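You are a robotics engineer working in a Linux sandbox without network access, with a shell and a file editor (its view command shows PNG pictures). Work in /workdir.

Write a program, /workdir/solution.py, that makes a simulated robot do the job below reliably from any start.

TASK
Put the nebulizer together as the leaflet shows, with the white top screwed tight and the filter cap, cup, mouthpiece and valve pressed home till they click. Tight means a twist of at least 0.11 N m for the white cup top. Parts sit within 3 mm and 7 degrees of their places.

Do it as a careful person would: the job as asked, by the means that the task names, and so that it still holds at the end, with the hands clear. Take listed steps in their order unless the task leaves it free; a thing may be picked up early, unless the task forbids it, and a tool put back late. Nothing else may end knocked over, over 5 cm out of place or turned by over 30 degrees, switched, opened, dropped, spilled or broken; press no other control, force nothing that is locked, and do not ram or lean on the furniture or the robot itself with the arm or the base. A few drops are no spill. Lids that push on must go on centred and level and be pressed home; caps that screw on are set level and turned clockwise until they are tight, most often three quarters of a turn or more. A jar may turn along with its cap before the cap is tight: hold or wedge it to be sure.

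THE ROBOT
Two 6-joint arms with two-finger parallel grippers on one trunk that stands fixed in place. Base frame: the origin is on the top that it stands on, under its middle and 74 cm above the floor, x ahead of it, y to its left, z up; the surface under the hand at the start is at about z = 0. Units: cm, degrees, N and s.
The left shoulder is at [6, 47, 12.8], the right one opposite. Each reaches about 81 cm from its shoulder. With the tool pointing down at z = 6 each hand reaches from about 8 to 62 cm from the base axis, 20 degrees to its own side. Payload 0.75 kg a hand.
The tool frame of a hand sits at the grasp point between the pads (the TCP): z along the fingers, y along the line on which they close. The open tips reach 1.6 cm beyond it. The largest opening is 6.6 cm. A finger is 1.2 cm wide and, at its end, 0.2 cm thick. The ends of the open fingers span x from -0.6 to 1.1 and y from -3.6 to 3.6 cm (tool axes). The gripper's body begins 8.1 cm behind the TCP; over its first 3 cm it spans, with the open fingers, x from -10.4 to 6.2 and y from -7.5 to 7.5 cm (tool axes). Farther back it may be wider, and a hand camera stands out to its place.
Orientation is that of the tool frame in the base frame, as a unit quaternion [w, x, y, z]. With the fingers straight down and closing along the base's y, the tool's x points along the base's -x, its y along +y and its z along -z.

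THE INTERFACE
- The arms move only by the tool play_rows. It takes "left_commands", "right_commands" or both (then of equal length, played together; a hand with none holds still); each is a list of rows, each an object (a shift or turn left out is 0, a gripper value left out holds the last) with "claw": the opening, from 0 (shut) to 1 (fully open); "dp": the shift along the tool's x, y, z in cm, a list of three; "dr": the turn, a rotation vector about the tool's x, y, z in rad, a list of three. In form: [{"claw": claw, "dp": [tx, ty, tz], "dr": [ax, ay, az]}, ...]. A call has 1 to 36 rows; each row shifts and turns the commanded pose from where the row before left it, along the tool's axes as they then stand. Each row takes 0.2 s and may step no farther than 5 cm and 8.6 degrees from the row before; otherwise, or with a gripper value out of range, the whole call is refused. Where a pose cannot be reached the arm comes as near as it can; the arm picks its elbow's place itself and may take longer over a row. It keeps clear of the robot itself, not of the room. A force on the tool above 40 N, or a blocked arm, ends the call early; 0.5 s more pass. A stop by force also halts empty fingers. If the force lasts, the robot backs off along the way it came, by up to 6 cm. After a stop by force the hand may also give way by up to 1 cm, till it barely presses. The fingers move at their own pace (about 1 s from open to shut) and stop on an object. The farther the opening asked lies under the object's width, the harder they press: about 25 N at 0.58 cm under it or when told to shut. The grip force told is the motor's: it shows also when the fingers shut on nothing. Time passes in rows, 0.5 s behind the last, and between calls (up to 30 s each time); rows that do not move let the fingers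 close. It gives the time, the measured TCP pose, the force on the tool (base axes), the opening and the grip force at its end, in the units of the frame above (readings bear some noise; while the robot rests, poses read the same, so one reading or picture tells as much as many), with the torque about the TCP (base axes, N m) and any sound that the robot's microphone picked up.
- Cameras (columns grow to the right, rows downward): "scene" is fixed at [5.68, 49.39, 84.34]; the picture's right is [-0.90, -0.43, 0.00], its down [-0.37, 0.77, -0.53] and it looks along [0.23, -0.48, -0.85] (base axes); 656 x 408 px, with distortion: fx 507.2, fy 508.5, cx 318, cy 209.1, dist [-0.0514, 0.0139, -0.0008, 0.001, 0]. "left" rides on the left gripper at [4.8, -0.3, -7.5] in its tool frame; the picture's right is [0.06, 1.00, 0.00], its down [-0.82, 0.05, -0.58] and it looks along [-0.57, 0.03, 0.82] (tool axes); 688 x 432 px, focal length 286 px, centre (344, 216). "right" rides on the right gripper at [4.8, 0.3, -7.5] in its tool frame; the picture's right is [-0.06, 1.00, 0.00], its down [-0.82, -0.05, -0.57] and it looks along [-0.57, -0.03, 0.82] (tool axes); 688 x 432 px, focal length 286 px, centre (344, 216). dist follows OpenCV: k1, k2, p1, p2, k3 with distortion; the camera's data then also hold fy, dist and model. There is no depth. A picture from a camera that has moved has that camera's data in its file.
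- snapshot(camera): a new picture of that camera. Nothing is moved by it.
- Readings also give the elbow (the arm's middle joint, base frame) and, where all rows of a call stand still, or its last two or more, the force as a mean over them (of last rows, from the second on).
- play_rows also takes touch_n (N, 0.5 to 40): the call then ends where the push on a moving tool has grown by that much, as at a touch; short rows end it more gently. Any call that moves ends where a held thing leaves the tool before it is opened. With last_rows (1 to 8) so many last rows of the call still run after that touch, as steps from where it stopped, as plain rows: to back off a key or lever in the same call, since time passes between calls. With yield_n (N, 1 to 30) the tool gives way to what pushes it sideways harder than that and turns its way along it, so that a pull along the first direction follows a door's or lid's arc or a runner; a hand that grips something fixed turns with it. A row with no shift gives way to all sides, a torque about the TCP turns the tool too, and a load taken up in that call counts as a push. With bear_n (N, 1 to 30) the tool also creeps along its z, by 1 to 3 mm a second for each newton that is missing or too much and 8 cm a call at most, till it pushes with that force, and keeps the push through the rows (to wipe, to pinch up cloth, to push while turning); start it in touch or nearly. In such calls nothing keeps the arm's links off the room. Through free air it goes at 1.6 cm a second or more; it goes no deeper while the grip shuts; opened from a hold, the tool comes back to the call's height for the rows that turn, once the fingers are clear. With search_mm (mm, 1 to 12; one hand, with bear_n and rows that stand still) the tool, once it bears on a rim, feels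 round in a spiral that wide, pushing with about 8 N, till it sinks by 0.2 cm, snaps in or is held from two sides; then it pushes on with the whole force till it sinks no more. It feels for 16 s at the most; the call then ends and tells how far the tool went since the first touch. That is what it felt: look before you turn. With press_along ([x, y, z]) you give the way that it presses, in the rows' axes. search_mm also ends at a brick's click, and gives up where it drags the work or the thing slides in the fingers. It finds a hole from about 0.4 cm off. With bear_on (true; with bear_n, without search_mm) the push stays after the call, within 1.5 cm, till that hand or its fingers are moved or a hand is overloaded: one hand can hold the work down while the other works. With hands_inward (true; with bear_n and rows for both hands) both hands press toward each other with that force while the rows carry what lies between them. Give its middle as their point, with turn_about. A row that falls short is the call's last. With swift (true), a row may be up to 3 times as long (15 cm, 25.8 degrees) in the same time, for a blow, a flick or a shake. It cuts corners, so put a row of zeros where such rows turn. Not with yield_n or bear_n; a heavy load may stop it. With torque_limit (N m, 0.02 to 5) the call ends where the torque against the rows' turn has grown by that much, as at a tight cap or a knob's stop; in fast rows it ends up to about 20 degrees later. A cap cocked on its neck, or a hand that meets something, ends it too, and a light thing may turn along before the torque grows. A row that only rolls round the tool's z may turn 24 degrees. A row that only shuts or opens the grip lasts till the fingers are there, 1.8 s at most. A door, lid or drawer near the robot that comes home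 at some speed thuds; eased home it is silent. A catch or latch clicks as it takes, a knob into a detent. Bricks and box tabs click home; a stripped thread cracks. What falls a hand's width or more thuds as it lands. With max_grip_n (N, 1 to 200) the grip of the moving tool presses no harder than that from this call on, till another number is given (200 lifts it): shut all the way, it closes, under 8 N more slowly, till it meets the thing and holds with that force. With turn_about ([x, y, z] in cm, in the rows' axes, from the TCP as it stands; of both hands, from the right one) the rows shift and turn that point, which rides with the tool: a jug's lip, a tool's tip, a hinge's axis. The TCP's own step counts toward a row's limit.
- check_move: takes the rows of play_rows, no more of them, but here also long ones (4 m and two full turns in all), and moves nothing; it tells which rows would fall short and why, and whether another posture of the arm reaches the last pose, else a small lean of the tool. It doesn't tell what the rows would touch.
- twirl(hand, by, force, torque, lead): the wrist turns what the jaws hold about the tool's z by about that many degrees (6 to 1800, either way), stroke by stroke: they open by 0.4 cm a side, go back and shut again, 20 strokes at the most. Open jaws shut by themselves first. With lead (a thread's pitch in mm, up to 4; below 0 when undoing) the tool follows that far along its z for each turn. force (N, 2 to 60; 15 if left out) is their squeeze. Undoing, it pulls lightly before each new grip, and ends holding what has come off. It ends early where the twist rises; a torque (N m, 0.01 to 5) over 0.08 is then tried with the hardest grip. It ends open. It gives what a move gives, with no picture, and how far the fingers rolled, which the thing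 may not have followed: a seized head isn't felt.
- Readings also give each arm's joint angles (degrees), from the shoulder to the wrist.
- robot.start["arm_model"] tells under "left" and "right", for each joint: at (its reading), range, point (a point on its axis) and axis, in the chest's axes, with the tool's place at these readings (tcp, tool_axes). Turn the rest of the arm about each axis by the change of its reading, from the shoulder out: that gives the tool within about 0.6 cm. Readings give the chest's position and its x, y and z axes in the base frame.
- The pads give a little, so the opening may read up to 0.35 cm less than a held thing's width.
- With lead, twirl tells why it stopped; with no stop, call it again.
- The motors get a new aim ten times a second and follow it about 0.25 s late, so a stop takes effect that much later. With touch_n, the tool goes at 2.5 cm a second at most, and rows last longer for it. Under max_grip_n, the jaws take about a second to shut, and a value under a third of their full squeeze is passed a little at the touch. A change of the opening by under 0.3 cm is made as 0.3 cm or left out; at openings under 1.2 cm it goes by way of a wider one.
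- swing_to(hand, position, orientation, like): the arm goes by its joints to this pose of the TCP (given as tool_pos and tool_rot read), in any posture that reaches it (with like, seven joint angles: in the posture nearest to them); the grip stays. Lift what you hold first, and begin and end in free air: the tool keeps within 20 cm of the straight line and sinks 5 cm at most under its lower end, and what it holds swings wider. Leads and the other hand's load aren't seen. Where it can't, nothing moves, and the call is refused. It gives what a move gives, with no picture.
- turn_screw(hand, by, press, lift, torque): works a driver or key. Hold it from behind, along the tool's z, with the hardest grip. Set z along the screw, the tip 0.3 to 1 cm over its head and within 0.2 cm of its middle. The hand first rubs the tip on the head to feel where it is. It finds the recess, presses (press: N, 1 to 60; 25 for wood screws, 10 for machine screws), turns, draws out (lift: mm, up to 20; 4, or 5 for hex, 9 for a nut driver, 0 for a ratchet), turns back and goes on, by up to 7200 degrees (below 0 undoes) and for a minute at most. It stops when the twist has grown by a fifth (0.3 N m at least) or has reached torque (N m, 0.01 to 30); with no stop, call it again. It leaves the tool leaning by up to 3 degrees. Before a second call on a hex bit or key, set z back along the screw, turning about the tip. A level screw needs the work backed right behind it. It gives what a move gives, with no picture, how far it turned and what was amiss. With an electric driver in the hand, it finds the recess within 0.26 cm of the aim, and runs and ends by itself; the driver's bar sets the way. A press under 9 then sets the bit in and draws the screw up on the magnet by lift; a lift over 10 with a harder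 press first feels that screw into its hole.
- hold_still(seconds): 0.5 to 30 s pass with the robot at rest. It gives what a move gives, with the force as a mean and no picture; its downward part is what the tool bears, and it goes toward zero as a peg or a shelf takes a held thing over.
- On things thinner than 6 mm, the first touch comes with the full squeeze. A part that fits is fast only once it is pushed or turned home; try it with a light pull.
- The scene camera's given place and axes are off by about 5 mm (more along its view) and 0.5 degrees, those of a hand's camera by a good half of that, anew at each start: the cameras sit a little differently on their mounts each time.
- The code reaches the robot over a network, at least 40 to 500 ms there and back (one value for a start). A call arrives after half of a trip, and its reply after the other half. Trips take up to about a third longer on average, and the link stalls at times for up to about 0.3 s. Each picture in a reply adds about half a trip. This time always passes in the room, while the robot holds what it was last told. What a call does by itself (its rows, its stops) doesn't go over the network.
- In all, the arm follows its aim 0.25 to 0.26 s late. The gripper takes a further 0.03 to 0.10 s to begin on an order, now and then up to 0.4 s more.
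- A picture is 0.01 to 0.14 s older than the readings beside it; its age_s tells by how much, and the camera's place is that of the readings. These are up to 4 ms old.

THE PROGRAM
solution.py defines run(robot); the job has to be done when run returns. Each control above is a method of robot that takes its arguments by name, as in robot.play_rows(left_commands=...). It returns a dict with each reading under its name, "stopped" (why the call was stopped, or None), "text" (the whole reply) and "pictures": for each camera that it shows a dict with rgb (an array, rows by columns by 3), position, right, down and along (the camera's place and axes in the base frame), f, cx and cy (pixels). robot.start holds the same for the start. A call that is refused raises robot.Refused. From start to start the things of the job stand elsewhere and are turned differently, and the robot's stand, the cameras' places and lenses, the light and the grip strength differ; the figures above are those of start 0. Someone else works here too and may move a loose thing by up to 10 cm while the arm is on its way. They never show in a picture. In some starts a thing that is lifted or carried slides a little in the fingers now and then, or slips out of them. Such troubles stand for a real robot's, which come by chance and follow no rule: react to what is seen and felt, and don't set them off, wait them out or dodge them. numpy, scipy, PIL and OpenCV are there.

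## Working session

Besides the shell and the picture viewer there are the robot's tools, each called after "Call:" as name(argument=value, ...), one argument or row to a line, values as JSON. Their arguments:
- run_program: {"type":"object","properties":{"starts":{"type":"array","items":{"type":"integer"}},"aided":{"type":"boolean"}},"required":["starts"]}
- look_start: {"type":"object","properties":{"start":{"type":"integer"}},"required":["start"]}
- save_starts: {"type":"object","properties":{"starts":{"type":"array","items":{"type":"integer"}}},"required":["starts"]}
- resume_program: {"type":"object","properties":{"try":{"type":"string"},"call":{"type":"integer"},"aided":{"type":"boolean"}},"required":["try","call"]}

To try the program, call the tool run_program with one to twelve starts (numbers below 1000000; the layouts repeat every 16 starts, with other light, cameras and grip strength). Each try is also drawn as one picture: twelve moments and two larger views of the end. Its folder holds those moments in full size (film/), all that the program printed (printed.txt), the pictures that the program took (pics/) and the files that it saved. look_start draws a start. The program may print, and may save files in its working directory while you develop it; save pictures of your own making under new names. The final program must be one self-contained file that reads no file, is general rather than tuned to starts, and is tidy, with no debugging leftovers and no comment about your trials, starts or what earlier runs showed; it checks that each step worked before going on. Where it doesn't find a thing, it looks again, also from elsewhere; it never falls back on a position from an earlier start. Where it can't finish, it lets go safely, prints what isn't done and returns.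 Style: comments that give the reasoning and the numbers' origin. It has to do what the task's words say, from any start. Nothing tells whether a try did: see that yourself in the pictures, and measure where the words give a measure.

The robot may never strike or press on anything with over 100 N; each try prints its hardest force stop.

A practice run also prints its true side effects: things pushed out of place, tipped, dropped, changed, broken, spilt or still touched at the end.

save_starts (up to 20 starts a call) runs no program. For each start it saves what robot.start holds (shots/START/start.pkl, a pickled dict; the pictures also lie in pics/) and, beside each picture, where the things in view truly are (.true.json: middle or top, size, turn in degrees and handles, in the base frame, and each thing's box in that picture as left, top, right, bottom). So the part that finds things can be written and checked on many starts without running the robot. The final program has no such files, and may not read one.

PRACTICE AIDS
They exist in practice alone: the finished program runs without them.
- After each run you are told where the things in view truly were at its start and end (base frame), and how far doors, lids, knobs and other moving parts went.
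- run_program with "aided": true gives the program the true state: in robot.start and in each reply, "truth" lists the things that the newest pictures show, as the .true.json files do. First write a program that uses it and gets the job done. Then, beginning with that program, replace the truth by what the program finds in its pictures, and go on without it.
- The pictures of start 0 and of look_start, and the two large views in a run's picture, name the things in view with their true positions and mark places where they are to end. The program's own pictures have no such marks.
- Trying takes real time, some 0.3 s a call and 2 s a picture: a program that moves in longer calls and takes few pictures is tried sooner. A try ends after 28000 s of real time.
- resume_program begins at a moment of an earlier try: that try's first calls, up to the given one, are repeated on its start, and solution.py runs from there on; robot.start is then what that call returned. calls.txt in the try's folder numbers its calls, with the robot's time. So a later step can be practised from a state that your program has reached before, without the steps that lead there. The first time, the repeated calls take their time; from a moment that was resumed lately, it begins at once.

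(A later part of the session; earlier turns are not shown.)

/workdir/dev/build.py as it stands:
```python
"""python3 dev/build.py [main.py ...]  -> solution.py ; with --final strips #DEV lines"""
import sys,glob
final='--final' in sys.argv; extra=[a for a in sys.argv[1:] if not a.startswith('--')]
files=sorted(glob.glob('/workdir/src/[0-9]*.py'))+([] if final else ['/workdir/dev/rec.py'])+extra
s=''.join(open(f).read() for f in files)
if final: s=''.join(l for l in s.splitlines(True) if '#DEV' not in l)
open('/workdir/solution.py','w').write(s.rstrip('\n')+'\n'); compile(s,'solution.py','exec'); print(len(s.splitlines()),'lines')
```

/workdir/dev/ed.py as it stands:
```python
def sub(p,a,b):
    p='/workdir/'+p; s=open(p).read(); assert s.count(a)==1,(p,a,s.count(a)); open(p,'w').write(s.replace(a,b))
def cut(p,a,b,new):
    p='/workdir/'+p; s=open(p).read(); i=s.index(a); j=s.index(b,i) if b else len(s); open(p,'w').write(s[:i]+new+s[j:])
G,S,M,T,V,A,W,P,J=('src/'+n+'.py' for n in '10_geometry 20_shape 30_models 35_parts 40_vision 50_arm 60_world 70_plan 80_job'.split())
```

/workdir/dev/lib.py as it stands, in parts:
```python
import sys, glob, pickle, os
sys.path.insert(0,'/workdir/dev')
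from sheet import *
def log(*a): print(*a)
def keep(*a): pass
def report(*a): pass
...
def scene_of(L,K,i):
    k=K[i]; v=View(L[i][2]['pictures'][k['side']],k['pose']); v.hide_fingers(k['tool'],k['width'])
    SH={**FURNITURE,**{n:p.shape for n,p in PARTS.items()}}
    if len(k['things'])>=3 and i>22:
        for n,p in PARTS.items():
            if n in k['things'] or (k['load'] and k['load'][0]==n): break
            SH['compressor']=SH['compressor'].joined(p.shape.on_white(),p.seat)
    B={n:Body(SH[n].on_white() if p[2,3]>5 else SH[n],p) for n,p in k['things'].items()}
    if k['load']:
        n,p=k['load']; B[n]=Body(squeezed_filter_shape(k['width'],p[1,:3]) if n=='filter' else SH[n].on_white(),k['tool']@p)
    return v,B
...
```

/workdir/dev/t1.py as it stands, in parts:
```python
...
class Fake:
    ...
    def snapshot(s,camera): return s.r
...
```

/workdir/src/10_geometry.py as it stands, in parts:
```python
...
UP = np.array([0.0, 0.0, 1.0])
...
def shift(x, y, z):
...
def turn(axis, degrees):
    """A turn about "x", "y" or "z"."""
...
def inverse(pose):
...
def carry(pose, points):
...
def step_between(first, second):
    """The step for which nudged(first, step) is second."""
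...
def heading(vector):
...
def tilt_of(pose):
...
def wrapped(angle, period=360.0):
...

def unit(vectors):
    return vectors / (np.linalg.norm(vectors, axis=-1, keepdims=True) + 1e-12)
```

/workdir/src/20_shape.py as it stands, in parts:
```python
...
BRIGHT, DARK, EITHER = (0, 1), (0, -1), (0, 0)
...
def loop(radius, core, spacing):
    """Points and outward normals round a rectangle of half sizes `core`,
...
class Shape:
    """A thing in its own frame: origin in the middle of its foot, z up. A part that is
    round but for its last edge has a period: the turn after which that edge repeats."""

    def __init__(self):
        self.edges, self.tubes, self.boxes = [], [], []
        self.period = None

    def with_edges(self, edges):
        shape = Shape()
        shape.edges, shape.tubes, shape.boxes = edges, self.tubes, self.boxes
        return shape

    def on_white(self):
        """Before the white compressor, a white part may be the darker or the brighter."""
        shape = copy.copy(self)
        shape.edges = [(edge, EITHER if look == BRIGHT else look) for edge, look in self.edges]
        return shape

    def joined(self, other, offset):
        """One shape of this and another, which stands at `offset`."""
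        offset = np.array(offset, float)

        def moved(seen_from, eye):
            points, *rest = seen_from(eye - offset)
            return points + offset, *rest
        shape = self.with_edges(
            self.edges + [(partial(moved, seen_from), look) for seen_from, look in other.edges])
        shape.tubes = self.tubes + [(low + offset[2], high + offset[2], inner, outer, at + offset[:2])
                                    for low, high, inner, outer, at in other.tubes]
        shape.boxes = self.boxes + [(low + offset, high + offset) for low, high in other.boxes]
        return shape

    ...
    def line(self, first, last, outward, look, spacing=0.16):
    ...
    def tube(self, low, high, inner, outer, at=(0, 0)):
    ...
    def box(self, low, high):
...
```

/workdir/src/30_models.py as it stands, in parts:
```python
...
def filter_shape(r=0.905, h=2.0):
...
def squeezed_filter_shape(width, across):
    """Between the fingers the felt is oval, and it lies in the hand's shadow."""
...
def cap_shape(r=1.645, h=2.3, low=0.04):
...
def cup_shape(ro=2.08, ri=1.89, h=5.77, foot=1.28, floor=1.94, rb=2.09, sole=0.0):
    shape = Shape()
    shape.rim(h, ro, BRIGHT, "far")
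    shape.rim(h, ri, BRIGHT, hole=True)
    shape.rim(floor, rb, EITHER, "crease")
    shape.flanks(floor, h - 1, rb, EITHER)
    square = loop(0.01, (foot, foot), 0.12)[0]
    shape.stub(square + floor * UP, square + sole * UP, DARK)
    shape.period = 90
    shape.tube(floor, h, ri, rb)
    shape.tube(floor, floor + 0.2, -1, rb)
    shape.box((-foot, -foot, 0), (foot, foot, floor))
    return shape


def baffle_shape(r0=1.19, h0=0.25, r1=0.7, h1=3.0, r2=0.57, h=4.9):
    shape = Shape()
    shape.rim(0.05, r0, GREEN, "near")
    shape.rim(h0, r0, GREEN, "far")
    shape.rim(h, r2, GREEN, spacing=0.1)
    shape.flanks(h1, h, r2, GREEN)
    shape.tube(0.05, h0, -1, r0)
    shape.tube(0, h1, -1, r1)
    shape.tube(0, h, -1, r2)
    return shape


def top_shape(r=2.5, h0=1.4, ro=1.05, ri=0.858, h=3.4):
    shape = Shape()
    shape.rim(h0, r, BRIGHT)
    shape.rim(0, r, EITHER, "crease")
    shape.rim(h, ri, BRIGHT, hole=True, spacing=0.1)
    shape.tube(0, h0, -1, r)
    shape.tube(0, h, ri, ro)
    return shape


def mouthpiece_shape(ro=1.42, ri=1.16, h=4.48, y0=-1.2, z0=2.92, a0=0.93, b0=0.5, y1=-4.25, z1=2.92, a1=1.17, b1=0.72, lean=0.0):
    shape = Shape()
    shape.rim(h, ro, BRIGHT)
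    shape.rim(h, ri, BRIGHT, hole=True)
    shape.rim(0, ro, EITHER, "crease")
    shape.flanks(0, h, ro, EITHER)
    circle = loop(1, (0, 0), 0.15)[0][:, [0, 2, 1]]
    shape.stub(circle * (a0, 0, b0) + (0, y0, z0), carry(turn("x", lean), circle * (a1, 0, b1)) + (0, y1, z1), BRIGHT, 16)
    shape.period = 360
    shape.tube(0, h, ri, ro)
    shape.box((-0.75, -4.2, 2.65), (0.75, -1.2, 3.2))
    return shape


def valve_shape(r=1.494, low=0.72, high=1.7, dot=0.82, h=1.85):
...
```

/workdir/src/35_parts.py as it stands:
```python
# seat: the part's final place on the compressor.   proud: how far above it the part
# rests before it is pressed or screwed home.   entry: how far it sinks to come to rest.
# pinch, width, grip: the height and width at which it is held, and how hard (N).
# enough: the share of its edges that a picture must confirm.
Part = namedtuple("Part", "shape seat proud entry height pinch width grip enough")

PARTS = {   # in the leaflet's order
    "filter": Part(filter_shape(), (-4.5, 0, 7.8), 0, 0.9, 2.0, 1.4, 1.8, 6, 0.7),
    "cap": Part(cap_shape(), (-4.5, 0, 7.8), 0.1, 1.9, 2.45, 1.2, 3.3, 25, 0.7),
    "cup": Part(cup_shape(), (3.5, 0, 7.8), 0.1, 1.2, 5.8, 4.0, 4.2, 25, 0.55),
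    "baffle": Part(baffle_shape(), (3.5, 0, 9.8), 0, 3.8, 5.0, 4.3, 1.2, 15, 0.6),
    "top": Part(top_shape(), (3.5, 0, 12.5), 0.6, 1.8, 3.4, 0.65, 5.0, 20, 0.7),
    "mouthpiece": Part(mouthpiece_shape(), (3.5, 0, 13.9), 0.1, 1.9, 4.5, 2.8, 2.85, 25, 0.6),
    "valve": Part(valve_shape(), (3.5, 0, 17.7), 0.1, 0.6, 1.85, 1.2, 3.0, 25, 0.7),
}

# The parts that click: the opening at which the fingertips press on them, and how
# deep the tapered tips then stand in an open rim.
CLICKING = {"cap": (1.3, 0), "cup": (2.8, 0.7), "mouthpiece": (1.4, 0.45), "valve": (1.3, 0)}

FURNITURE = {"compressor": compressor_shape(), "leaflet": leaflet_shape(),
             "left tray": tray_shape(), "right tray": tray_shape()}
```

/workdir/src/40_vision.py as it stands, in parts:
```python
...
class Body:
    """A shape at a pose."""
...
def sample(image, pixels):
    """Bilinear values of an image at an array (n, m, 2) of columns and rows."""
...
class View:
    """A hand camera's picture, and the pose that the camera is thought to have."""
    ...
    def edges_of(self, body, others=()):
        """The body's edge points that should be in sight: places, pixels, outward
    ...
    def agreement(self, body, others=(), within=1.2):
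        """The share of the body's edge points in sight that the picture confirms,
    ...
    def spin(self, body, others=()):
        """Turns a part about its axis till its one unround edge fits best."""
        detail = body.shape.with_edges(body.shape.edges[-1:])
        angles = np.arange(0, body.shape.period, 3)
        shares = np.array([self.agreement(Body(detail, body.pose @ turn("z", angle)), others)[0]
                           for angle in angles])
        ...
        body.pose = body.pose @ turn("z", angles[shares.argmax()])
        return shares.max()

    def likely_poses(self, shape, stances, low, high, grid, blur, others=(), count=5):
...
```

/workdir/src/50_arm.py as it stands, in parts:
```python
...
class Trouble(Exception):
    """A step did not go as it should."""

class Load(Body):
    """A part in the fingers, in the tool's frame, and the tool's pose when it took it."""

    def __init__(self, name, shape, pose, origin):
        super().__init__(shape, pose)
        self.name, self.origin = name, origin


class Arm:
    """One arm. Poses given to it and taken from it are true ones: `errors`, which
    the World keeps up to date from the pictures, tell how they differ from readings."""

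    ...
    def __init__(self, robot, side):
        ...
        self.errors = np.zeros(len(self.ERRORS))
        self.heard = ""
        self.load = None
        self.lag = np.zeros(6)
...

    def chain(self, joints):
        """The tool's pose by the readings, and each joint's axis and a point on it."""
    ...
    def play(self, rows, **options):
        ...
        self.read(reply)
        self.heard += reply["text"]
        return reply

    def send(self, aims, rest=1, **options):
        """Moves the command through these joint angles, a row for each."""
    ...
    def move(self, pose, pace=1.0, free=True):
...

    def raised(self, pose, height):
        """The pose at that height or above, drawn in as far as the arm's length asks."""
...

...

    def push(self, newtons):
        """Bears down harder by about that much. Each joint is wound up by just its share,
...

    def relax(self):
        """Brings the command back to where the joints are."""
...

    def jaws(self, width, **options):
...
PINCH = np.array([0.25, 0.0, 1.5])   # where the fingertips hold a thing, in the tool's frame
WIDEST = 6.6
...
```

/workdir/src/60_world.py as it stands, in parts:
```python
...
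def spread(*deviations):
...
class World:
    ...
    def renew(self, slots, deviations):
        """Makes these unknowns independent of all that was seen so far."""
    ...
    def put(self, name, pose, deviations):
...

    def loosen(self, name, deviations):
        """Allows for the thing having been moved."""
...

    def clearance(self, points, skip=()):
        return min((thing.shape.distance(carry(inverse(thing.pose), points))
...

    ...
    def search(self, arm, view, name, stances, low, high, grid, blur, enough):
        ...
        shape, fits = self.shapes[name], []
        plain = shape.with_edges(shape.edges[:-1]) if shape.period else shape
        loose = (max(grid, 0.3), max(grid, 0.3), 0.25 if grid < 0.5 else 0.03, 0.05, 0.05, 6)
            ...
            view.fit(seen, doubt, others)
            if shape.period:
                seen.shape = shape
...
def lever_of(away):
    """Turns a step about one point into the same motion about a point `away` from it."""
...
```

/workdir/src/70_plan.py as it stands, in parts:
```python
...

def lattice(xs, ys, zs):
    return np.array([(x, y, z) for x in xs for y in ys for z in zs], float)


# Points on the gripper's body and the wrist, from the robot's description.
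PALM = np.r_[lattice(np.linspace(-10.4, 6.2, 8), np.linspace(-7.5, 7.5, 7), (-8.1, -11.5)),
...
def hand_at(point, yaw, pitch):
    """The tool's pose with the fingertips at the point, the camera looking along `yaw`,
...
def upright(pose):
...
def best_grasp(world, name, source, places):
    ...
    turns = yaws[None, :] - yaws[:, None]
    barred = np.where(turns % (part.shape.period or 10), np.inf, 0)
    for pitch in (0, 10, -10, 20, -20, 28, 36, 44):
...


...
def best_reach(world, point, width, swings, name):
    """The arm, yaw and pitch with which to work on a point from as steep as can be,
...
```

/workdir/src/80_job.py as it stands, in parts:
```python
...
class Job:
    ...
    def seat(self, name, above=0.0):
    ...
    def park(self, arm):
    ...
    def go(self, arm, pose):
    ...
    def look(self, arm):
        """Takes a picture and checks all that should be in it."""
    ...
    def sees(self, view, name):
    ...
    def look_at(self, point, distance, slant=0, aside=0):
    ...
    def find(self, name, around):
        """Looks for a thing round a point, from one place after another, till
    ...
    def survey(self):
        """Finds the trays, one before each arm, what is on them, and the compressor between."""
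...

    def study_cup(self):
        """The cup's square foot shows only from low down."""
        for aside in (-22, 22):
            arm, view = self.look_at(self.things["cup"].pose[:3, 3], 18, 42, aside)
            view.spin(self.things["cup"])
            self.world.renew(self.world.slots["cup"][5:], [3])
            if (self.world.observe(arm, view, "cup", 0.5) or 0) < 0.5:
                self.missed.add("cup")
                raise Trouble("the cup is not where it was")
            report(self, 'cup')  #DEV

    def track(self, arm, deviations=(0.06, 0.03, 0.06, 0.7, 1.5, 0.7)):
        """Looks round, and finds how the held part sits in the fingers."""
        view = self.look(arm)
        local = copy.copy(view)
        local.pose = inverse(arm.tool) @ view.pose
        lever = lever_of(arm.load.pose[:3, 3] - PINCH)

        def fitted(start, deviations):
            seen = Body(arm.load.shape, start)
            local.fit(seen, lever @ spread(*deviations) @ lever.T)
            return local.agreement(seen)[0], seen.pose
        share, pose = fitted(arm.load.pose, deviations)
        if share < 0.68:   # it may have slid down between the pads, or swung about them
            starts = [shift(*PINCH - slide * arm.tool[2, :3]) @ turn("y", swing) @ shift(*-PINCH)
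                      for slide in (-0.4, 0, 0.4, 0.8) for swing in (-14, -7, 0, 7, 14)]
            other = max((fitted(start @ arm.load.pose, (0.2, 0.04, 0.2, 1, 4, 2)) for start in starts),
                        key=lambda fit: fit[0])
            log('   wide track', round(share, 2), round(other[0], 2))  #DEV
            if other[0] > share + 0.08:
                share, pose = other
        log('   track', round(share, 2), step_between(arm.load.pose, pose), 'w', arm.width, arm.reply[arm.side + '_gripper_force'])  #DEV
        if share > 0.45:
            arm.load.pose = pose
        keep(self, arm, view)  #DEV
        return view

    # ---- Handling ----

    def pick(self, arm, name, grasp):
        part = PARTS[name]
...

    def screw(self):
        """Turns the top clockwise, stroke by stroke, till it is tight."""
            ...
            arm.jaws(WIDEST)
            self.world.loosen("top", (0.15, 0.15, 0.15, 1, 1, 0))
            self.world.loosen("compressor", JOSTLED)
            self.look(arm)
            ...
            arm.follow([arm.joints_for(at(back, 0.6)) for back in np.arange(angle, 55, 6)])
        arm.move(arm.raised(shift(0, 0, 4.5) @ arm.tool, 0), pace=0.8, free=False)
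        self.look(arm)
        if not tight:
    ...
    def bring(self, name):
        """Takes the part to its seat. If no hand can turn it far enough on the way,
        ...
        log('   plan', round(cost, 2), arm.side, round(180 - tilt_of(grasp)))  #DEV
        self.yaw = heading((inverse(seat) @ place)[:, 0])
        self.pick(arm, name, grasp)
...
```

```bash
cd /workdir && cp -r src /tmp/src_v3 && cat > /tmp/e.py <<'EOF'
import sys; sys.path.insert(0,'/workdir/dev')
from ed import *
cut(S,'    """A thing in its own frame','    def with_edges','''    """A thing in its own frame: origin in the middle of its foot, z up."""

    def __init__(self):
        self.edges, self.tubes, self.boxes = [], [], []
        self.spouted = False   # round, but for its last edge

''')
cut(S,'    def on_white','    def joined','')
cut(M,'    square = loop(0.01','    shape.tube(floor, h, ri, rb)','')
sub(M,'''def baffle_shape(''','''def foot_shape():
    """The bevels of the cup's square foot, which shine through its clear plastic."""
    shape = Shape()
    shape.rim(0.03, 0, BRIGHT, "near", core=(1.36, 1.36), spacing=0.08)
    for corner in lattice((-1.33, 1.33), (-1.33, 1.33), [0]):
        shape.line(corner, corner + 1.8 * UP, np.cross(UP, corner), BRIGHT, 0.08)
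    shape.box((-1.21, -1.21, 0), (1.21, 1.21, 2))
    shape.tube(1.85, 5.8, -1, 2.25)
    return shape


def baffle_shape(''')
sub(M,'    shape.period = 360\n','    shape.spouted = True\n')
sub(M,'shape.rim(h0, r, BRIGHT)','shape.rim(h0, r, EITHER)')
cut(P,'def lattice','# Points on the gripper','')
sub(G,'def unit(','''def lattice(xs, ys, zs):
    return np.array([(x, y, z) for x in xs for y in ys for z in zs], float)


def unit(''')
cut(T,'# seat:','FURNITURE','''# seat: the part's final place on the compressor.   proud: how far above it the part
# rests before it is pressed or screwed home.   entry: how far it sinks to come to rest.
# period: the turn after which it fits again (0: it is round).
# pinch, width, grip: the height and width at which it is held, and how hard (N).
# enough: the share of its edges that a picture must confirm.
Part = namedtuple("Part", "shape seat proud entry height period pinch width grip enough")

PARTS = {   # in the leaflet's order
    "filter": Part(filter_shape(), (-4.5, 0, 7.8), 0, 0.9, 2.0, 0, 1.2, 1.8, 6, 0.7),
    "cap": Part(cap_shape(), (-4.5, 0, 7.8), 0.1, 1.9, 2.45, 0, 0.9, 3.3, 25, 0.7),
    "cup": Part(cup_shape(), (3.5, 0, 7.8), 0.1, 1.2, 5.8, 90, 4.0, 4.2, 25, 0.55),
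    "baffle": Part(baffle_shape(), (3.5, 0, 9.8), 0, 3.8, 5.0, 0, 3.9, 1.2, 20, 0.6),
    "top": Part(top_shape(), (3.5, 0, 12.5), 0.6, 1.8, 3.4, 0, 0.45, 5.0, 20, 0.7),
    "mouthpiece": Part(mouthpiece_shape(), (3.5, 0, 13.95), 0.45, 1.5, 4.5, 360, 2.8, 2.85, 25, 0.6),
    "valve": Part(valve_shape(), (3.5, 0, 17.75), 0.4, 0.3, 1.85, 0, 0.9, 3.0, 25, 0.7),
}

# The parts that click: the opening at which the fingertips press on them, and how
# deep the tapered tips then stand in an open rim.
CLICKING = {"cap": (1.3, 0), "cup": (2.8, 0.7), "mouthpiece": (2.25, 0), "valve": (1.3, 0)}

''')
sub(V,'angles = np.arange(0, body.shape.period, 3)','angles = np.arange(0, 360, 3)')
sub(V,'''        return shares.max()
''','''
    def glint(self, body):
        """How well the body's edges lie on thin bright lines, from -1 to 1."""
        _, pixels, across, _, _ = self.edges_of(body)
        if not len(pixels):
            return 0.0
        light = sample(self.channels, pixels[:, None] + across[:, None] * [[-1.7], [0], [1.7]])
        return np.mean(np.tanh(light[..., 0] @ (-0.5, 1, -0.5) / 8))
''')
sub(W,'if shape.period else shape','if shape.spouted else shape')
sub(W,'            if shape.period:','            if shape.spouted:')
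cut(W,'    def loosen','    def clearance','''    def put_on(self, name, base, pose, deviations):
        """Puts a thing on another, whose doubt it then shares."""
        self.put(name, pose, deviations)
        link = np.eye(len(self.doubt))
        link[np.ix_(self.slots[name], self.slots[base])] = self.lever(base, name)
        self.doubt = link @ self.doubt @ link.T

    def loosen(self, names, deviations):
        """Allows for these things having been moved as one."""
        link = np.zeros((len(self.doubt), 6))
        for name in names:
            link[self.slots[name]] = self.lever(names[0], name)
        self.doubt += link @ spread(*deviations) @ link.T

    def lever(self, first, second):
        return lever_of((self.things[second].pose - self.things[first].pose)[:3, 3])

''')
cut(A,'class Load','class Arm','''class Load(Body):
    """A part in the fingers, in the tool's frame. It was taken from `source`,
    and is to go on its seat turned by `yaw`."""

    def __init__(self, name, shape, pose, source, yaw):
        super().__init__(shape, pose)
        self.name, self.source, self.yaw = name, source, yaw
        self.refusals = 0


''')
cut(A,'    def push','    def relax','''    def bear_down(self, most):
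        """Presses down harder and harder till a click is heard or the motors show
        `most` N, and eases off again.

        A command that merely lay lower would bend the soft wrist aside. So each joint
        is wound up by its share of 3.5 N more downward force, and of a level force that
        undoes most of the fingertips' drift."""
        start = carry(self.tool, PINCH)
        for _ in range(most // 3 + 4):
            tool, axes, points = self.chain(self.joints + self.errors[:6])
            levers = np.cross(axes, carry(tool, PINCH) - points)
            winding = levers / 100 / self.STIFFNESS[:, None]   # rad per N
            drift = carry(self.tool, PINCH) - start
            level = np.linalg.solve((levers.T @ winding)[:2, :2], -0.7 * drift[:2])
            more = np.degrees(winding @ np.r_[level, -3.5])
            stopped = self.send([self.aim + more / 2, self.aim + more], rest=3)
            log('   push', carry(self.tool, PINCH) - start, self.reply.get(self.side + '_mean force'), self.width)  #DEV
            if stopped or self.clicked or self.reply[self.side + "_mean force"][2] > most:
                break
        self.relax()

''')
sub(A,'        self.heard = ""\n','        self.clicked = False\n')
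sub(A,'        self.heard += reply["text"]\n','        self.clicked |= "snap" in reply["text"]\n')

cut(J,'    def study_cup','    def screw','''    def study_cup(self):
        """Finds how the cup's square foot is turned, which shows only from low down."""
        cup, yaws = self.things["cup"], np.arange(0, 90, 0.5)
        foot, scores = foot_shape(), []
        for aside in (-25, 25, 0):
            view = self.look_at(cup.pose[:3, 3], 18, 42, aside)[1]
            if "cup" in self.missed:
                raise Trouble("the cup is not where it was")
            scores.append([view.glint(Body(foot, shift(*cup.pose[:3, 3]) @ turn("z", yaw)))
                           for yaw in yaws])
            log('   foot', yaws[np.argmax(scores[-1])], round(max(scores[-1]), 2))  #DEV
        scores = np.mean(scores, axis=0)
        peak = np.maximum(scores - scores.max() / 2, 0) @ np.exp(4j * np.radians(yaws))
        cup.pose = shift(*cup.pose[:3, 3]) @ turn("z", np.angle(peak, deg=True) / 4)
        self.world.renew(self.world.slots["cup"][5:], [0.1])
        report(self, 'cup')  #DEV

    def track(self, arm, deviations=(0.06, 0.03, 0.06, 0.7, 1.5, 0.7)):
        """Looks round, and finds how the held part sits in the fingers."""
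        view = self.look(arm)
        local = copy.copy(view)
        local.pose = inverse(arm.tool) @ view.pose
        others = [Body(body.shape, inverse(arm.tool) @ body.pose) for body in self.things.values()]
        lever = lever_of(arm.load.pose[:3, 3] - PINCH)

        def fitted(start, deviations):
            seen = Body(arm.load.shape, start)
            local.fit(seen, lever @ spread(*deviations) @ lever.T, others)
            return local.agreement(seen, others)[0], seen.pose
        share, pose = fitted(arm.load.pose, deviations)
        if share < 0.8:   # it may have slid down between the pads, or swung about them
            starts = [shift(*PINCH - slide * arm.tool[2, :3]) @ turn("y", swing) @ shift(*-PINCH)
                      for slide in (-0.4, 0, 0.4, 0.8) for swing in (-14, -7, 0, 7, 14)]
            other = max((fitted(start @ arm.load.pose, (0.2, 0.04, 0.2, 1, 4, 2)) for start in starts),
                        key=lambda fit: fit[0])
            log('   wide track', round(share, 2), round(other[0], 2), step_between(arm.load.pose, other[1]))  #DEV
            if other[0] > max(share + 0.1, 0.72):
                share, pose = other
        log('   track', round(share, 2), step_between(arm.load.pose, pose), 'w', arm.width, arm.reply[arm.side + '_gripper_force'])  #DEV
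        if share > 0.45:
            arm.load.pose = pose
        keep(self, arm, view)  #DEV
        return view

    # ---- Handling ----

    def pick(self, arm, name, grasp, yaw):
        part = PARTS[name]

        def above(height):
            return shift(0, 0, height) @ upright(self.things[name].pose) @ grasp
        head = part.height - part.pinch
        self.go(arm, above(max(head + 3, 7 - part.pinch)))
        arm.jaws(min(part.width + 2, WIDEST))
        for height in (head + 1.3, 0.6, 0, None):
            if not self.sees(self.look(arm), name):
                self.missed.add(name)
            if name in self.missed or (self.missed - self.sought) & set(PARTS):
                raise Trouble("something has been moved")
            if height is not None:
                arm.move(above(height), pace=0.8)
                log('   miss', step_between(above(height), arm.tool))  #DEV
        report(self, name)  #DEV
        arm.jaws(0, max_grip_n=part.grip)
        log('   shut', arm.width, arm.reply[arm.side + '_gripper_force'])  #DEV
        if not 0.55 * part.width < arm.width < part.width + 0.4:
            raise Trouble(f"the fingers did not get hold of the {name}")
        source = self.things.pop(name).pose
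        pose = inverse(arm.tool) @ source
        pose[1, 3] -= carry(pose, (0, 0, part.pinch))[1]   # the fingers centre it
        shape = squeezed_filter_shape(arm.width, pose[1, :3]) if name == "filter" else part.shape
        arm.load = Load(name, shape, pose, source, yaw)
        arm.move(shift(0, 0, 3) @ arm.tool, pace=0.6, free=False)
        self.track(arm, (0.1, 0.04, 0.1, 1.2, 3, 2))

    def place(self, arm):
        """Sets the held part on its seat and lets go."""
        load, name, part = arm.load, arm.load.name, PARTS[arm.load.name]

        def above(height):
            return self.seat(name, part.proud + height) @ turn("z", load.yaw) @ inverse(load.pose)

        def too_high(height):
            return step_between(above(height), arm.tool)[2]
        # From either side the part does not hide its seat.
        self.go(arm, above(part.entry + 2.5) @ shift(0, 4.5, 0))
        views = [self.track(arm)]
        arm.move(arm.raised(above(part.entry + 2.5) @ shift(0, -4.5, 0), 0))
        views.append(self.track(arm))
        if not any(self.sees(view, "compressor") for view in views):
            self.missed.add("compressor")
            raise Trouble("the compressor is not where it was")
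        for height in (1.8, 1.1, 0.65, 0.35):
            arm.move(above(part.entry + height), pace=0.8)
            self.track(arm)
            log('   miss', step_between(above(part.entry + height), arm.tool))  #DEV
        for height in np.linspace(part.entry - 0.3, 0, int(part.entry / 0.8) + 2):
            arm.move(above(height), pace=0.25, free=False)
            log('   in', round(height, 2), step_between(above(height), arm.tool), arm.reply[arm.side + '_force'])  #DEV
            if too_high(height) > 0.45:
                break
        # The two tight fits are begun while the fingers still keep the part straight.
        final = not part.period or abs(wrapped(load.yaw, part.period)) < 1
        arm.bear_down(14 if name in ("mouthpiece", "valve") and final else 8)
        self.world.loosen(["compressor"], JOSTLED)
        self.track(arm)
        log('   rest', step_between(above(0), arm.tool))  #DEV
        if too_high(0) > (0.45 if final else 1.1):
            if name == "cup":   # its square foot has 4 degrees of play: try ever farther to each side
                load.refusals += 1
                load.pose = load.pose @ turn("z", 4 * load.refusals * (-1) ** load.refusals)
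            raise Trouble(f"the {name} does not go in")
        self.world.put_on(name, "compressor", arm.tool @ load.pose, (0.1, 0.1, 0.15, 1, 1, 2))
        self.release(arm)

    def release(self, arm):
        name, part = arm.load.name, PARTS[arm.load.name]
        arm.load = None
        arm.jaws(min(part.width + 1.4, WIDEST))
        self.look(arm)
        arm.rise(part.height - part.pinch + 1.5)
        self.look(arm)
        report(self, name)  #DEV

    def press(self, name):
        """Presses a part home from above with the fingertips, till it clicks."""
        part, (width, depth) = PARTS[name], CLICKING[name]
        arm, yaw, pitch = best_reach(self.world, self.seat(name, part.height)[:3, 3], width, [0], name)
        log('press', name, arm.side, pitch)  #DEV
        # Leaning fingertips touch a flat top with their lower corners.
        touch = np.array([0.05 + 0.04 * min(pitch, 10) * (depth == 0), 0, 0.1 - depth])

        def above(height):
            rim = self.seat(name, part.proud + part.height + height)[:3, 3]
            return hand_at(rim, yaw, pitch) @ shift(*-touch)
        self.go(arm, above(depth + 2.8))
        self.look(arm)
        arm.jaws(width, max_grip_n=200)
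        for height in (1.7, 1.0, 0.45):
            arm.move(above(depth + height), pace=0.6)
            self.look(arm)
            log('   miss', step_between(above(depth + height), arm.tool))  #DEV
        arm.move(above(0), pace=0.3)
        log('   on', step_between(above(0), arm.tool))  #DEV
        arm.bear_down(35)
        arm.rise(depth + 1.5)
        self.world.loosen([name], (0.05, 0.05, 0.1 + part.proud, 1, 1, 2))
        self.world.loosen(["compressor", name], JOSTLED)
        arm.jaws(WIDEST)
        self.look(arm)
        report(self, name)  #DEV
        if not arm.clicked:
            raise Trouble(f"the {name} did not click")

''')
sub(J,'''            self.world.loosen("top", (0.15, 0.15, 0.15, 1, 1, 0))
            self.world.loosen("compressor", JOSTLED)''','''            self.world.loosen(["top"], (0.05, 0.05, 0.15, 1, 1, 0))
            self.world.loosen(["compressor", "top"], JOSTLED)''')
sub(J,'        arm.move(arm.raised(shift(0, 0, 4.5) @ arm.tool, 0), pace=0.8, free=False)\n','        arm.rise(4.5)\n')
sub(A,'    def raised(','''    def rise(self, height):
        self.move(self.raised(self.tool, self.tool[2, 3] + height), pace=0.8, free=False)

    def raised(''')
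cut(J,'        self.yaw = heading',None,'''        self.pick(arm, name, grasp, heading((inverse(seat) @ place)[:, 0]))

    def sits(self, name, play):
        """Whether the part is within the task's 3 mm and 7 degrees of its seat,
        or no more than `play` above that."""
        off, period = inverse(self.seat(name)) @ self.things[name].pose, PARTS[name].period
        log('   off', name, off[:3, 3], round(tilt_of(off), 1), round(heading(off[:, 0]), 1))  #DEV
        off[2, 3] -= np.clip(off[2, 3], 0, play)
        return (name not in self.missed and np.linalg.norm(off[:3, 3]) < 0.3 and tilt_of(off) < 7
                and (not period or abs(wrapped(heading(off[:, 0]), period)) < 7))

    def holder(self):
        return next((arm for arm in self.arms if arm.load), None)

    def fit(self, name):
        """One attempt to bring a part home from wherever it is."""
        part = PARTS[name]
        for other in ["compressor"] if self.holder() else list(self.things):
            if other in self.missed:
                self.find(other, self.things[other].pose[:3, 3])
        if not self.holder() and not self.sits(name, 1.5 * part.proud):
            self.bring(name)
        if self.holder():
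            self.place(self.holder())
        if not self.sits(name, 1.5 * part.proud):
            raise Trouble(f"the {name} does not sit right")
        if name == "top":
            self.screw()
        if name in CLICKING and not any(arm.clicked for arm in self.arms):
            self.press(name)
        if not self.sits(name, 0):
            raise Trouble(f"the {name} is not home")
        compressor = self.things["compressor"]
        compressor.shape = compressor.shape.joined(self.things.pop(name).shape, part.seat)
        self.world.shapes["compressor"] = compressor.shape
        self.sought.clear()
        for arm in self.arms:
            arm.clicked = False

    def recover(self):
        """After a mishap: sees whether the hand still holds its part, and gets it clear."""
        for arm in set(self.arms) - self.parked:
            arm.relax()
            if arm.load and arm.width < 0.5 * PARTS[arm.load.name].width:
                log('   LOST', arm.load.name, arm.tool[:3, 3]); self.look(arm); arm.robot.snapshot(camera='scene')  #DEV
                below = shift(*(arm.tool @ arm.load.pose)[:2, 3], 0.3)
                self.world.put(arm.load.name, below, (0.3, 0.3, 0.3, 1, 1, 5))
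                self.missed.add(arm.load.name)
                arm.load = None
            if not arm.load:
                arm.jaws(min(arm.width + 0.6, WIDEST))


JOSTLED = (0.15, 0.15, 0, 0, 0, 1)


def run(robot):
    job = Job(robot)
    job.survey()
    for name in job.things: report(job, name)  #DEV
    for name in PARTS:
        for attempt in range(7):
            log('== fit', name, attempt)  #DEV
            try:
                job.fit(name)
                break
            except Trouble as trouble:
                print(name, 'TROUBLE', trouble); log('TROUBLE', trouble)  #DEV
                job.recover()
        else:
            break
    else:
        print('done')
    for arm in job.arms:
        job.park(arm)
''')
sub('dev/lib.py','p.shape.on_white()','p.shape'); sub('dev/lib.py','SH[n].on_white() if p[2,3]>5 else SH[n]','SH[n]'); sub('dev/lib.py','SH[n].on_white()','SH[n]')
EOF
python3 /tmp/e.py && python3 dev/build.py && cat > dev/c3.py <<'EOF'
from lib import *
Y=np.arange(0,90,0.5); foot=foot_shape(); S=[];T=[]
for r,i,rgb,f,c,free,vp,p,y in pickle.load(open('/tmp/cups.pkl','rb')):
    v=View(dict(rgb=rgb,f=f,cx=c[0]+.5,cy=c[1]+.5),vp); v.free=free
    S.append([v.glint(Body(foot,shift(*p[:3,3])@turn('z',a))) for a in Y]); T.append(y)
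def cen(s): return np.angle(np.maximum(s-s.max()/2,0)@np.exp(4j*np.radians(Y)),deg=True)/4
S=np.array(S); print(S.max(1)); print(np.array([wrapped(cen(s)-t,90) for s,t in zip(S[::2]+S[1::2],T[::2])]))
EOF
python3 dev/c3.py
```

```text
1557 lines
[0.4  0.32 0.33 0.55 0.37 0.37 0.49 0.59 0.41 0.45 0.44 0.49]
[-0.51  0.1  -0.66 -0.23 -0.85  2.25]
```

```bash
cd /workdir && sed -i 's/part.shape.period/part.period/' src/70_plan.py && grep -n "period" src/*.py | grep -v "^src/80\|^src/35" ; python3 dev/build.py; python3 -m pyflakes solution.py 2>/dev/null | head
```

```text
src/10_geometry.py:64:def wrapped(angle, period=360.0):
src/10_geometry.py:65:    return (angle + period / 2) % period - period / 2
src/70_plan.py:53:    barred = np.where(turns % (part.period or 10), np.inf, 0)
1557 lines
```

Call:
run_program(
  starts=[11,6,1,0],
  aided=true,
)

```text
start 11: the program ran to its end; ended at 233 s after 164 calls; force stops 0; side effects: nb filter is still touched; picture: runs/010_start11/film.png
truly, at the start (base frame, cm): nebulizer compressor middle [27.5, 3.4, 4.6], turned -18.0 degrees; air filter middle [23.4, 32.2, 1.4], turned -101.0 degrees; green baffle middle [22.0, -18.3, 2.9], turned -82.0 degrees; blue filter cap middle [22.1, 25.3, 1.6], turned -101.0 degrees; nebulizer cup middle [29.6, 27.4, 3.3], turned -101.0 degrees; white cup top middle [29.5, -17.5, 2.1], turned -82.0 degrees; clear mouthpiece middle [29.6, -25.3, 2.7], turned -82.0 degrees; orange valve middle [22.4, -25.8, 1.3], turned -82.0 degrees; gray peg tray middle [26.5, -21.7, 1.0], turned -82.0 degrees; nebulizer leaflet middle [53.2, -3.7, 13.3], turned -89.0 degrees; small gray tray middle [26.2, 28.1, 0.6], turned -101.0 degrees
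truly, at the end (base frame, cm): nebulizer compressor middle [27.5, 3.4, 4.6], turned -18.0 degrees; air filter middle [26.0, 47.1, 22.0], turned -79.0 degrees; green baffle middle [22.0, -18.3, 2.9], turned -82.0 degrees; blue filter cap middle [22.1, 25.3, 1.6], turned -101.0 degrees; nebulizer cup middle [29.6, 27.4, 3.3], turned -101.0 degrees; white cup top middle [29.5, -17.5, 2.1], turned -82.0 degrees; clear mouthpiece middle [29.6, -25.3, 2.7], turned -82.0 degrees; orange valve middle [22.4, -25.8, 1.3], turned -82.0 degrees; blue pajama top middle [28.7, 56.9, 3.0], its own corners (two of the hem, then the upper outer ends) [[31.2, 57.9, 1.2], [28.9, 58.7, 0.1], [22.5, 65.5, 0.1], [31.7, 47.0, 1.6]], the middle of its top edge [23.7, 54.9, 0.2], 22% lying open; small gray tray middle [26.2, 28.1, 0.6], turned -101.0 degrees; gray peg tray middle [26.5, -21.7, 1.0], turned -82.0 degrees
filter TROUBLE the filter does not go in
filter TROUBLE the filter does not go in
filter TROUBLE the filter does not go in
filter TROUBLE the filter does not go in
filter TROUBLE the filter does not go in
filter TROUBLE the filter does not go in
filter TROUBLE the filter does not go in

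start 6: the program ran to its end; ended at 971 s after 501 calls; force stops 0; side effects: none; picture: runs/010_start6/film.png
truly, at the start (base frame, cm): nebulizer compressor middle [30.9, -5.4, 4.6], turned 162.0 degrees; air filter middle [26.8, 20.9, 1.4], turned -92.0 degrees; green baffle middle [24.2, -22.2, 2.9], turned -93.0 degrees; blue filter cap middle [26.5, 13.9, 1.6], turned -92.0 degrees; nebulizer cup middle [33.6, 17.1, 3.3], turned -92.0 degrees; white cup top middle [31.7, -22.9, 2.1], turned -93.0 degrees; clear mouthpiece middle [30.4, -30.5, 2.7], turned -93.0 degrees; orange valve middle [23.1, -29.7, 1.3], turned -93.0 degrees; gray peg tray middle [28.0, -26.4, 1.0], turned -93.0 degrees; small gray tray middle [30.2, 17.3, 0.6], turned -92.0 degrees; nebulizer leaflet middle [54.9, -10.8, 13.3], turned -89.0 degrees
truly, at the end (base frame, cm): nebulizer compressor middle [30.2, -5.3, 4.6], turned 163.0 degrees; blue filter cap middle [34.5, -6.6, 9.0], turned -133.0 degrees; nebulizer cup middle [26.8, -4.2, 10.7], turned -109.0 degrees; white cup top middle [26.8, -4.2, 14.2], turned -25.0 degrees; clear mouthpiece middle [27.3, -2.9, 16.1], turned 162.0 degrees; orange valve middle [26.8, -4.2, 18.6], turned -124.0 degrees; blue pajama top middle [28.7, 46.9, 3.0], its own corners (two of the hem, then the upper outer ends) [[31.2, 47.9, 1.2], [28.9, 48.7, 0.1], [22.5, 55.5, 0.1], [31.7, 37.0, 1.6]], the middle of its top edge [23.6, 44.9, 0.2], 22% lying open; gray peg tray middle [27.9, -26.3, 1.0], turned -93.0 degrees; small gray tray middle [30.1, 17.3, 0.6], turned -92.0 degrees
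filter TROUBLE something has been moved
done

start 1: the program ran to its end; ended at 755 s after 459 calls; force stops 0; side effects: none; picture: runs/010_start1/film.png
truly, at the start (base frame, cm): nebulizer compressor middle [32.7, 7.8, 4.6], turned 77.0 degrees; air filter middle [28.2, 34.0, 1.4], turned -93.0 degrees; green baffle middle [33.4, -13.4, 2.9], turned -98.0 degrees; blue filter cap middle [27.9, 27.0, 1.6], turned -93.0 degrees; nebulizer cup middle [35.0, 30.1, 3.3], turned -93.0 degrees; white cup top middle [40.7, -14.8, 2.1], turned -98.0 degrees; clear mouthpiece middle [38.7, -22.3, 2.7], turned -98.0 degrees; orange valve middle [31.6, -20.7, 1.3], turned -98.0 degrees; gray peg tray middle [36.7, -18.0, 1.0], turned -98.0 degrees; small gray tray middle [31.5, 30.3, 0.6], turned -93.0 degrees; nebulizer leaflet middle [57.9, 17.6, 13.3], turned -94.0 degrees
truly, at the end (base frame, cm): nebulizer compressor middle [32.7, 7.9, 4.6], turned 78.0 degrees; green baffle middle [33.4, 11.3, 12.3], turned -35.0 degrees; blue filter cap middle [31.8, 3.5, 9.0], turned -175.0 degrees; nebulizer cup middle [33.5, 11.3, 10.7], turned -104.0 degrees; white cup top middle [33.5, 11.3, 14.2], turned -24.0 degrees; clear mouthpiece middle [33.2, 9.7, 17.0], turned -10.0 degrees; orange valve middle [31.5, -20.9, 1.3], turned -98.0 degrees; blue pajama top middle [33.7, 61.9, 3.0], its own corners (two of the hem, then the upper outer ends) [[36.2, 62.9, 1.2], [33.9, 63.7, 0.1], [27.5, 70.5, 0.1], [36.7, 52.0, 1.6]], the middle of its top edge [28.6, 59.9, 0.2], 22% lying open; small gray tray middle [31.5, 30.3, 0.6], turned -93.0 degrees; gray peg tray middle [36.7, -18.1, 1.0], turned -98.0 degrees
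mouthpiece TROUBLE the mouthpiece does not sit right
mouthpiece TROUBLE something has been moved
mouthpiece TROUBLE something has been moved
mouthpiece TROUBLE something has been moved
mouthpiece TROUBLE something has been moved
mouthpiece TROUBLE something has been moved
mouthpiece TROUBLE something has been moved

start 0: the program ran to its end; ended at 790 s after 435 calls; force stops 0; side effects: none; picture: runs/010_start0/film.png
truly, at the start (base frame, cm): nebulizer compressor middle [30.8, 6.6, 4.6], turned -15.0 degrees; air filter middle [29.4, 35.2, 1.4], turned -66.0 degrees; green baffle middle [28.4, -11.4, 2.9], turned -86.0 degrees; blue filter cap middle [32.2, 28.8, 1.6], turned -66.0 degrees; nebulizer cup middle [37.2, 34.8, 3.3], turned -66.0 degrees; white cup top middle [35.9, -11.2, 2.1], turned -86.0 degrees; clear mouthpiece middle [35.5, -18.9, 2.7], turned -86.0 degrees; orange valve middle [28.2, -19.0, 1.3], turned -86.0 degrees; gray peg tray middle [32.7, -15.1, 1.0], turned -86.0 degrees; small gray tray middle [34.0, 33.4, 0.6], turned -66.0 degrees; nebulizer leaflet middle [60.1, 11.2, 13.3], turned -82.0 degrees
truly, at the end (base frame, cm): nebulizer compressor middle [30.4, 7.4, 4.6], turned -12.0 degrees; green baffle middle [33.8, 6.7, 12.3], turned -67.0 degrees; blue filter cap middle [26.0, 8.3, 9.0], turned -31.0 degrees; nebulizer cup middle [33.8, 6.6, 10.7], turned -105.0 degrees; white cup top middle [33.8, 6.6, 14.2], turned -44.0 degrees; clear mouthpiece middle [35.5, -19.3, 2.7], turned -86.0 degrees; orange valve middle [28.2, -19.3, 1.3], turned -86.0 degrees; small gray tray middle [34.0, 33.4, 0.6], turned -66.0 degrees; gray peg tray middle [32.7, -15.5, 1.0], turned -86.0 degrees
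cup TROUBLE the cup does not go in
mouthpiece TROUBLE something has been moved
mouthpiece TROUBLE something has been moved
mouthpiece TROUBLE something has been moved
mouthpiece TROUBLE something has been moved
mouthpiece TROUBLE something has been moved
mouthpiece TROUBLE something has been moved
mouthpiece TROUBLE something has been moved
```

```bash
cd /workdir && cut -c1-150 runs/010_start11/log.txt | awk '/== fit filter 0/,/== fit filter 2/' | grep -v "   miss" | head -70; echo; cut -c1-150 runs/010_start0/log.txt | awk '/== fit mouthpiece 0/,/== fit mouthpiece 2/'; echo;  cut -c1-150 runs/010_start1/log.txt | awk '/== fit mouthpiece 1/,/== fit mouthpiece 3/'
```

```text
[18] == fit filter 0
[18]    off filter [-8.23 26.09 -7.42] 0.0 17.9
[18]    plan 0.87 left 0
[21]    look left left =0.98 filte=0.95 cap=0.98 cup=0.96
[23]    look left left =0.98 filte=1.00 cap=0.98 cup=0.94
[25]    look left left =0.99 filte=0.98 cap=1.00 cup=0.95
[27]    look left left =1.00 filte=0.98 cap=0.98 cup=0.94
[27]    EST filter [23.37 32.1   0.35] yaw 0.0 tilt 0.0 rel [-12.7   26.08   0.35] TRUE [23.4, 32.2, 1.4] yaw -101.0 tilt 0 z [0.4, 2.4]
[28]    shut 1.38 5.8
[30]    look left left =1.00 cap=0.97 cup=0.94
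[30]    track 0.88 [-0.03  0.01 -0.03 -0.11  0.47  0.07] w 1.38 6.2
[32]    look left compr=0.86 right=1.00 top=0.98 mouth=0.93
[32]    wide track 0.55 0.86 [ -0.73  -0.01  -0.17  -0.2  -23.53  -0.39]
[32]    track 0.86 [ -0.73  -0.01  -0.17  -0.2  -23.53  -0.39] w 1.38 6.1
[34]    look left compr=0.98 baffl=1.00 top=0.95
[34]    wide track 0.47 0.97 [ 0.88  0.   -0.17 -0.05 14.88  0.03]
[34]    track 0.97 [ 0.88  0.   -0.17 -0.05 14.88  0.03] w 1.38 6.4
[36]    look left compr=0.89 right=1.00 top=0.97 mouth=0.95
[36]    track 1.0 [ 0.01  0.   -0.01 -0.02  0.49 -0.  ] w 1.38 5.7
[38]    look left compr=0.85 right=1.00 top=0.97 mouth=0.98
[38]    track 1.0 [ 0.01 -0.   -0.   -0.    0.18 -0.01] w 1.38 6.2
[40]    look left compr=0.86 right=1.00 top=0.97 mouth=0.95
[40]    track 1.0 [ 0.    0.   -0.    0.    0.05 -0.  ] w 1.38 6.0
[42]    look left compr=0.86 right=1.00 top=0.99 mouth=0.95
[42]    track 1.0 [ 0.   -0.   -0.    0.01  0.03 -0.01] w 1.38 6.6
[43]    in 0.6 [-0.    0.06  0.11  0.05  0.08 -0.02] [1.7, -3.0, 4.0]
[44]    in 0.3 [-0.01  0.07  0.24 -0.02 -0.   -0.05] [0.5, -1.5, 6.7]
[45]    in 0.0 [ 0.01  0.09  0.5  -0.   -0.16 -0.07] [1.2, -2.7, 12.8]
[46]    push [ 0.   -0.01 -0.01] [1.56, -1.95, 13.62] 1.38
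[48]    look left compr=0.84 right=1.00 top=0.98 mouth=0.89
[48]    track 1.0 [-0.    0.   -0.01  0.02  0.2  -0.  ] w 1.38 6.5
[48]    rest [-0.02  0.08  0.51 -0.07 -0.29 -0.06]
[48] TROUBLE the filter does not go in
[49] == fit filter 1
[51]    look left compr=0.89 right=0.99 top=0.97 mouth=0.93
[51]    track 0.87 [-0.04 -0.    0.    0.06 -0.98 -0.01] w 1.38 6.4
[53]    look left compr=0.88 right=1.00 baffl=0.99 top=0.99 mouth=0.81 valve=1.00
[53]    track 0.82 [-0.01  0.    0.01 -0.04 -0.54  0.  ] w 1.38 5.7
[55]    look left compr=0.88 right=1.00 top=0.96 mouth=0.91
[55]    track 0.95 [ 0.03 -0.01  0.03 -0.11 -0.55  0.01] w 1.38 6.0
[57]    look left compr=0.89 right=1.00 top=0.99 mouth=0.98
[57]    track 0.97 [-0.    0.    0.01  0.02 -0.74  0.  ] w 1.38 6.3
[59]    look left compr=0.88 right=1.00 top=0.97 mouth=0.93
[59]    track 1.0 [-0.    0.    0.   -0.02 -0.18  0.  ] w 1.38 5.6
[61]    look left compr=0.91 right=1.00 top=0.98
[61]    track 0.97 [ 0.01  0.   -0.   -0.03  0.21  0.  ] w 1.38 5.6
[62]    in 0.6 [-0.12  0.05  0.07  0.24  0.21  0.13] [4.7, -11.1, 6.6]
[63]    in 0.3 [-0.13  0.09  0.2   0.16  0.3   0.04] [0.6, -3.2, 7.7]
[64]    in 0.0 [-0.13  0.09  0.48 -0.01  0.29 -0.05] [1.4, -4.9, 16.3]
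[65]    push [ 0.   -0.01 -0.  ] [1.29, -4.04, 19.21] 1.38
[67]    look left compr=0.88 right=1.00 top=0.98
[67]    track 1.0 [-0.01  0.   -0.01  0.05  0.12 -0.01] w 1.38 6.4
[67]    rest [-0.13  0.08  0.49 -0.09  0.21 -0.3 ]
[67] TROUBLE the filter does not go in
[68] == fit filter 2

[380] == fit mouthpiece 0
[380]    off mouthpiece [  8.59 -24.33 -13.55] 0.0 -73.7
[380]    plan 2.4 right 28
[384]    look right right=0.49 mouth=0.11
[384] TROUBLE something has been moved
[386] == fit mouthpiece 1
[386] -- find mouthpiece
[389]    look right right=0.69 mouth=0.95 valve=0.83
[389]    off mouthpiece [  8.61 -24.36 -13.58] 0.0 -73.8
[389]    plan 2.4 right 28
[392]    look right right=0.51 mouth=0.15
[392] TROUBLE something has been moved
[394] == fit mouthpiece 2

[410] == fit mouthpiece 1
[410]    off mouthpiece [-0.04 -0.03  0.97] 6.3 -87.8
[410]    plan 0.71 left 0
[414]    look left compr=0.89 right=0.91 mouth=0.53 valve=1.00
[414] TROUBLE something has been moved
[416] == fit mouthpiece 2
[416] -- find mouthpiece
[419]    look left compr=0.80 right=1.00 mouth=0.70
[419]    off mouthpiece [ 0.   -0.04  0.95] 6.2 -87.6
[419]    plan 0.71 left 0
[422]    look left compr=0.87 right=0.97 mouth=0.52 valve=1.00
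[422] TROUBLE something has been moved
[424] == fit mouthpiece 3
```

```bash
cd /workdir && python3 dev/show.py 010_start11 30 32 34 48 -z:filter -b && cp /tmp/a.png /tmp/b.png; python3 dev/show.py 010_start0 384 389 -f && cp /tmp/a.png /tmp/c.png; python3 dev/show.py 010_start1 414 419 -z:mouthpiece -b
```

```text
(no output)
```

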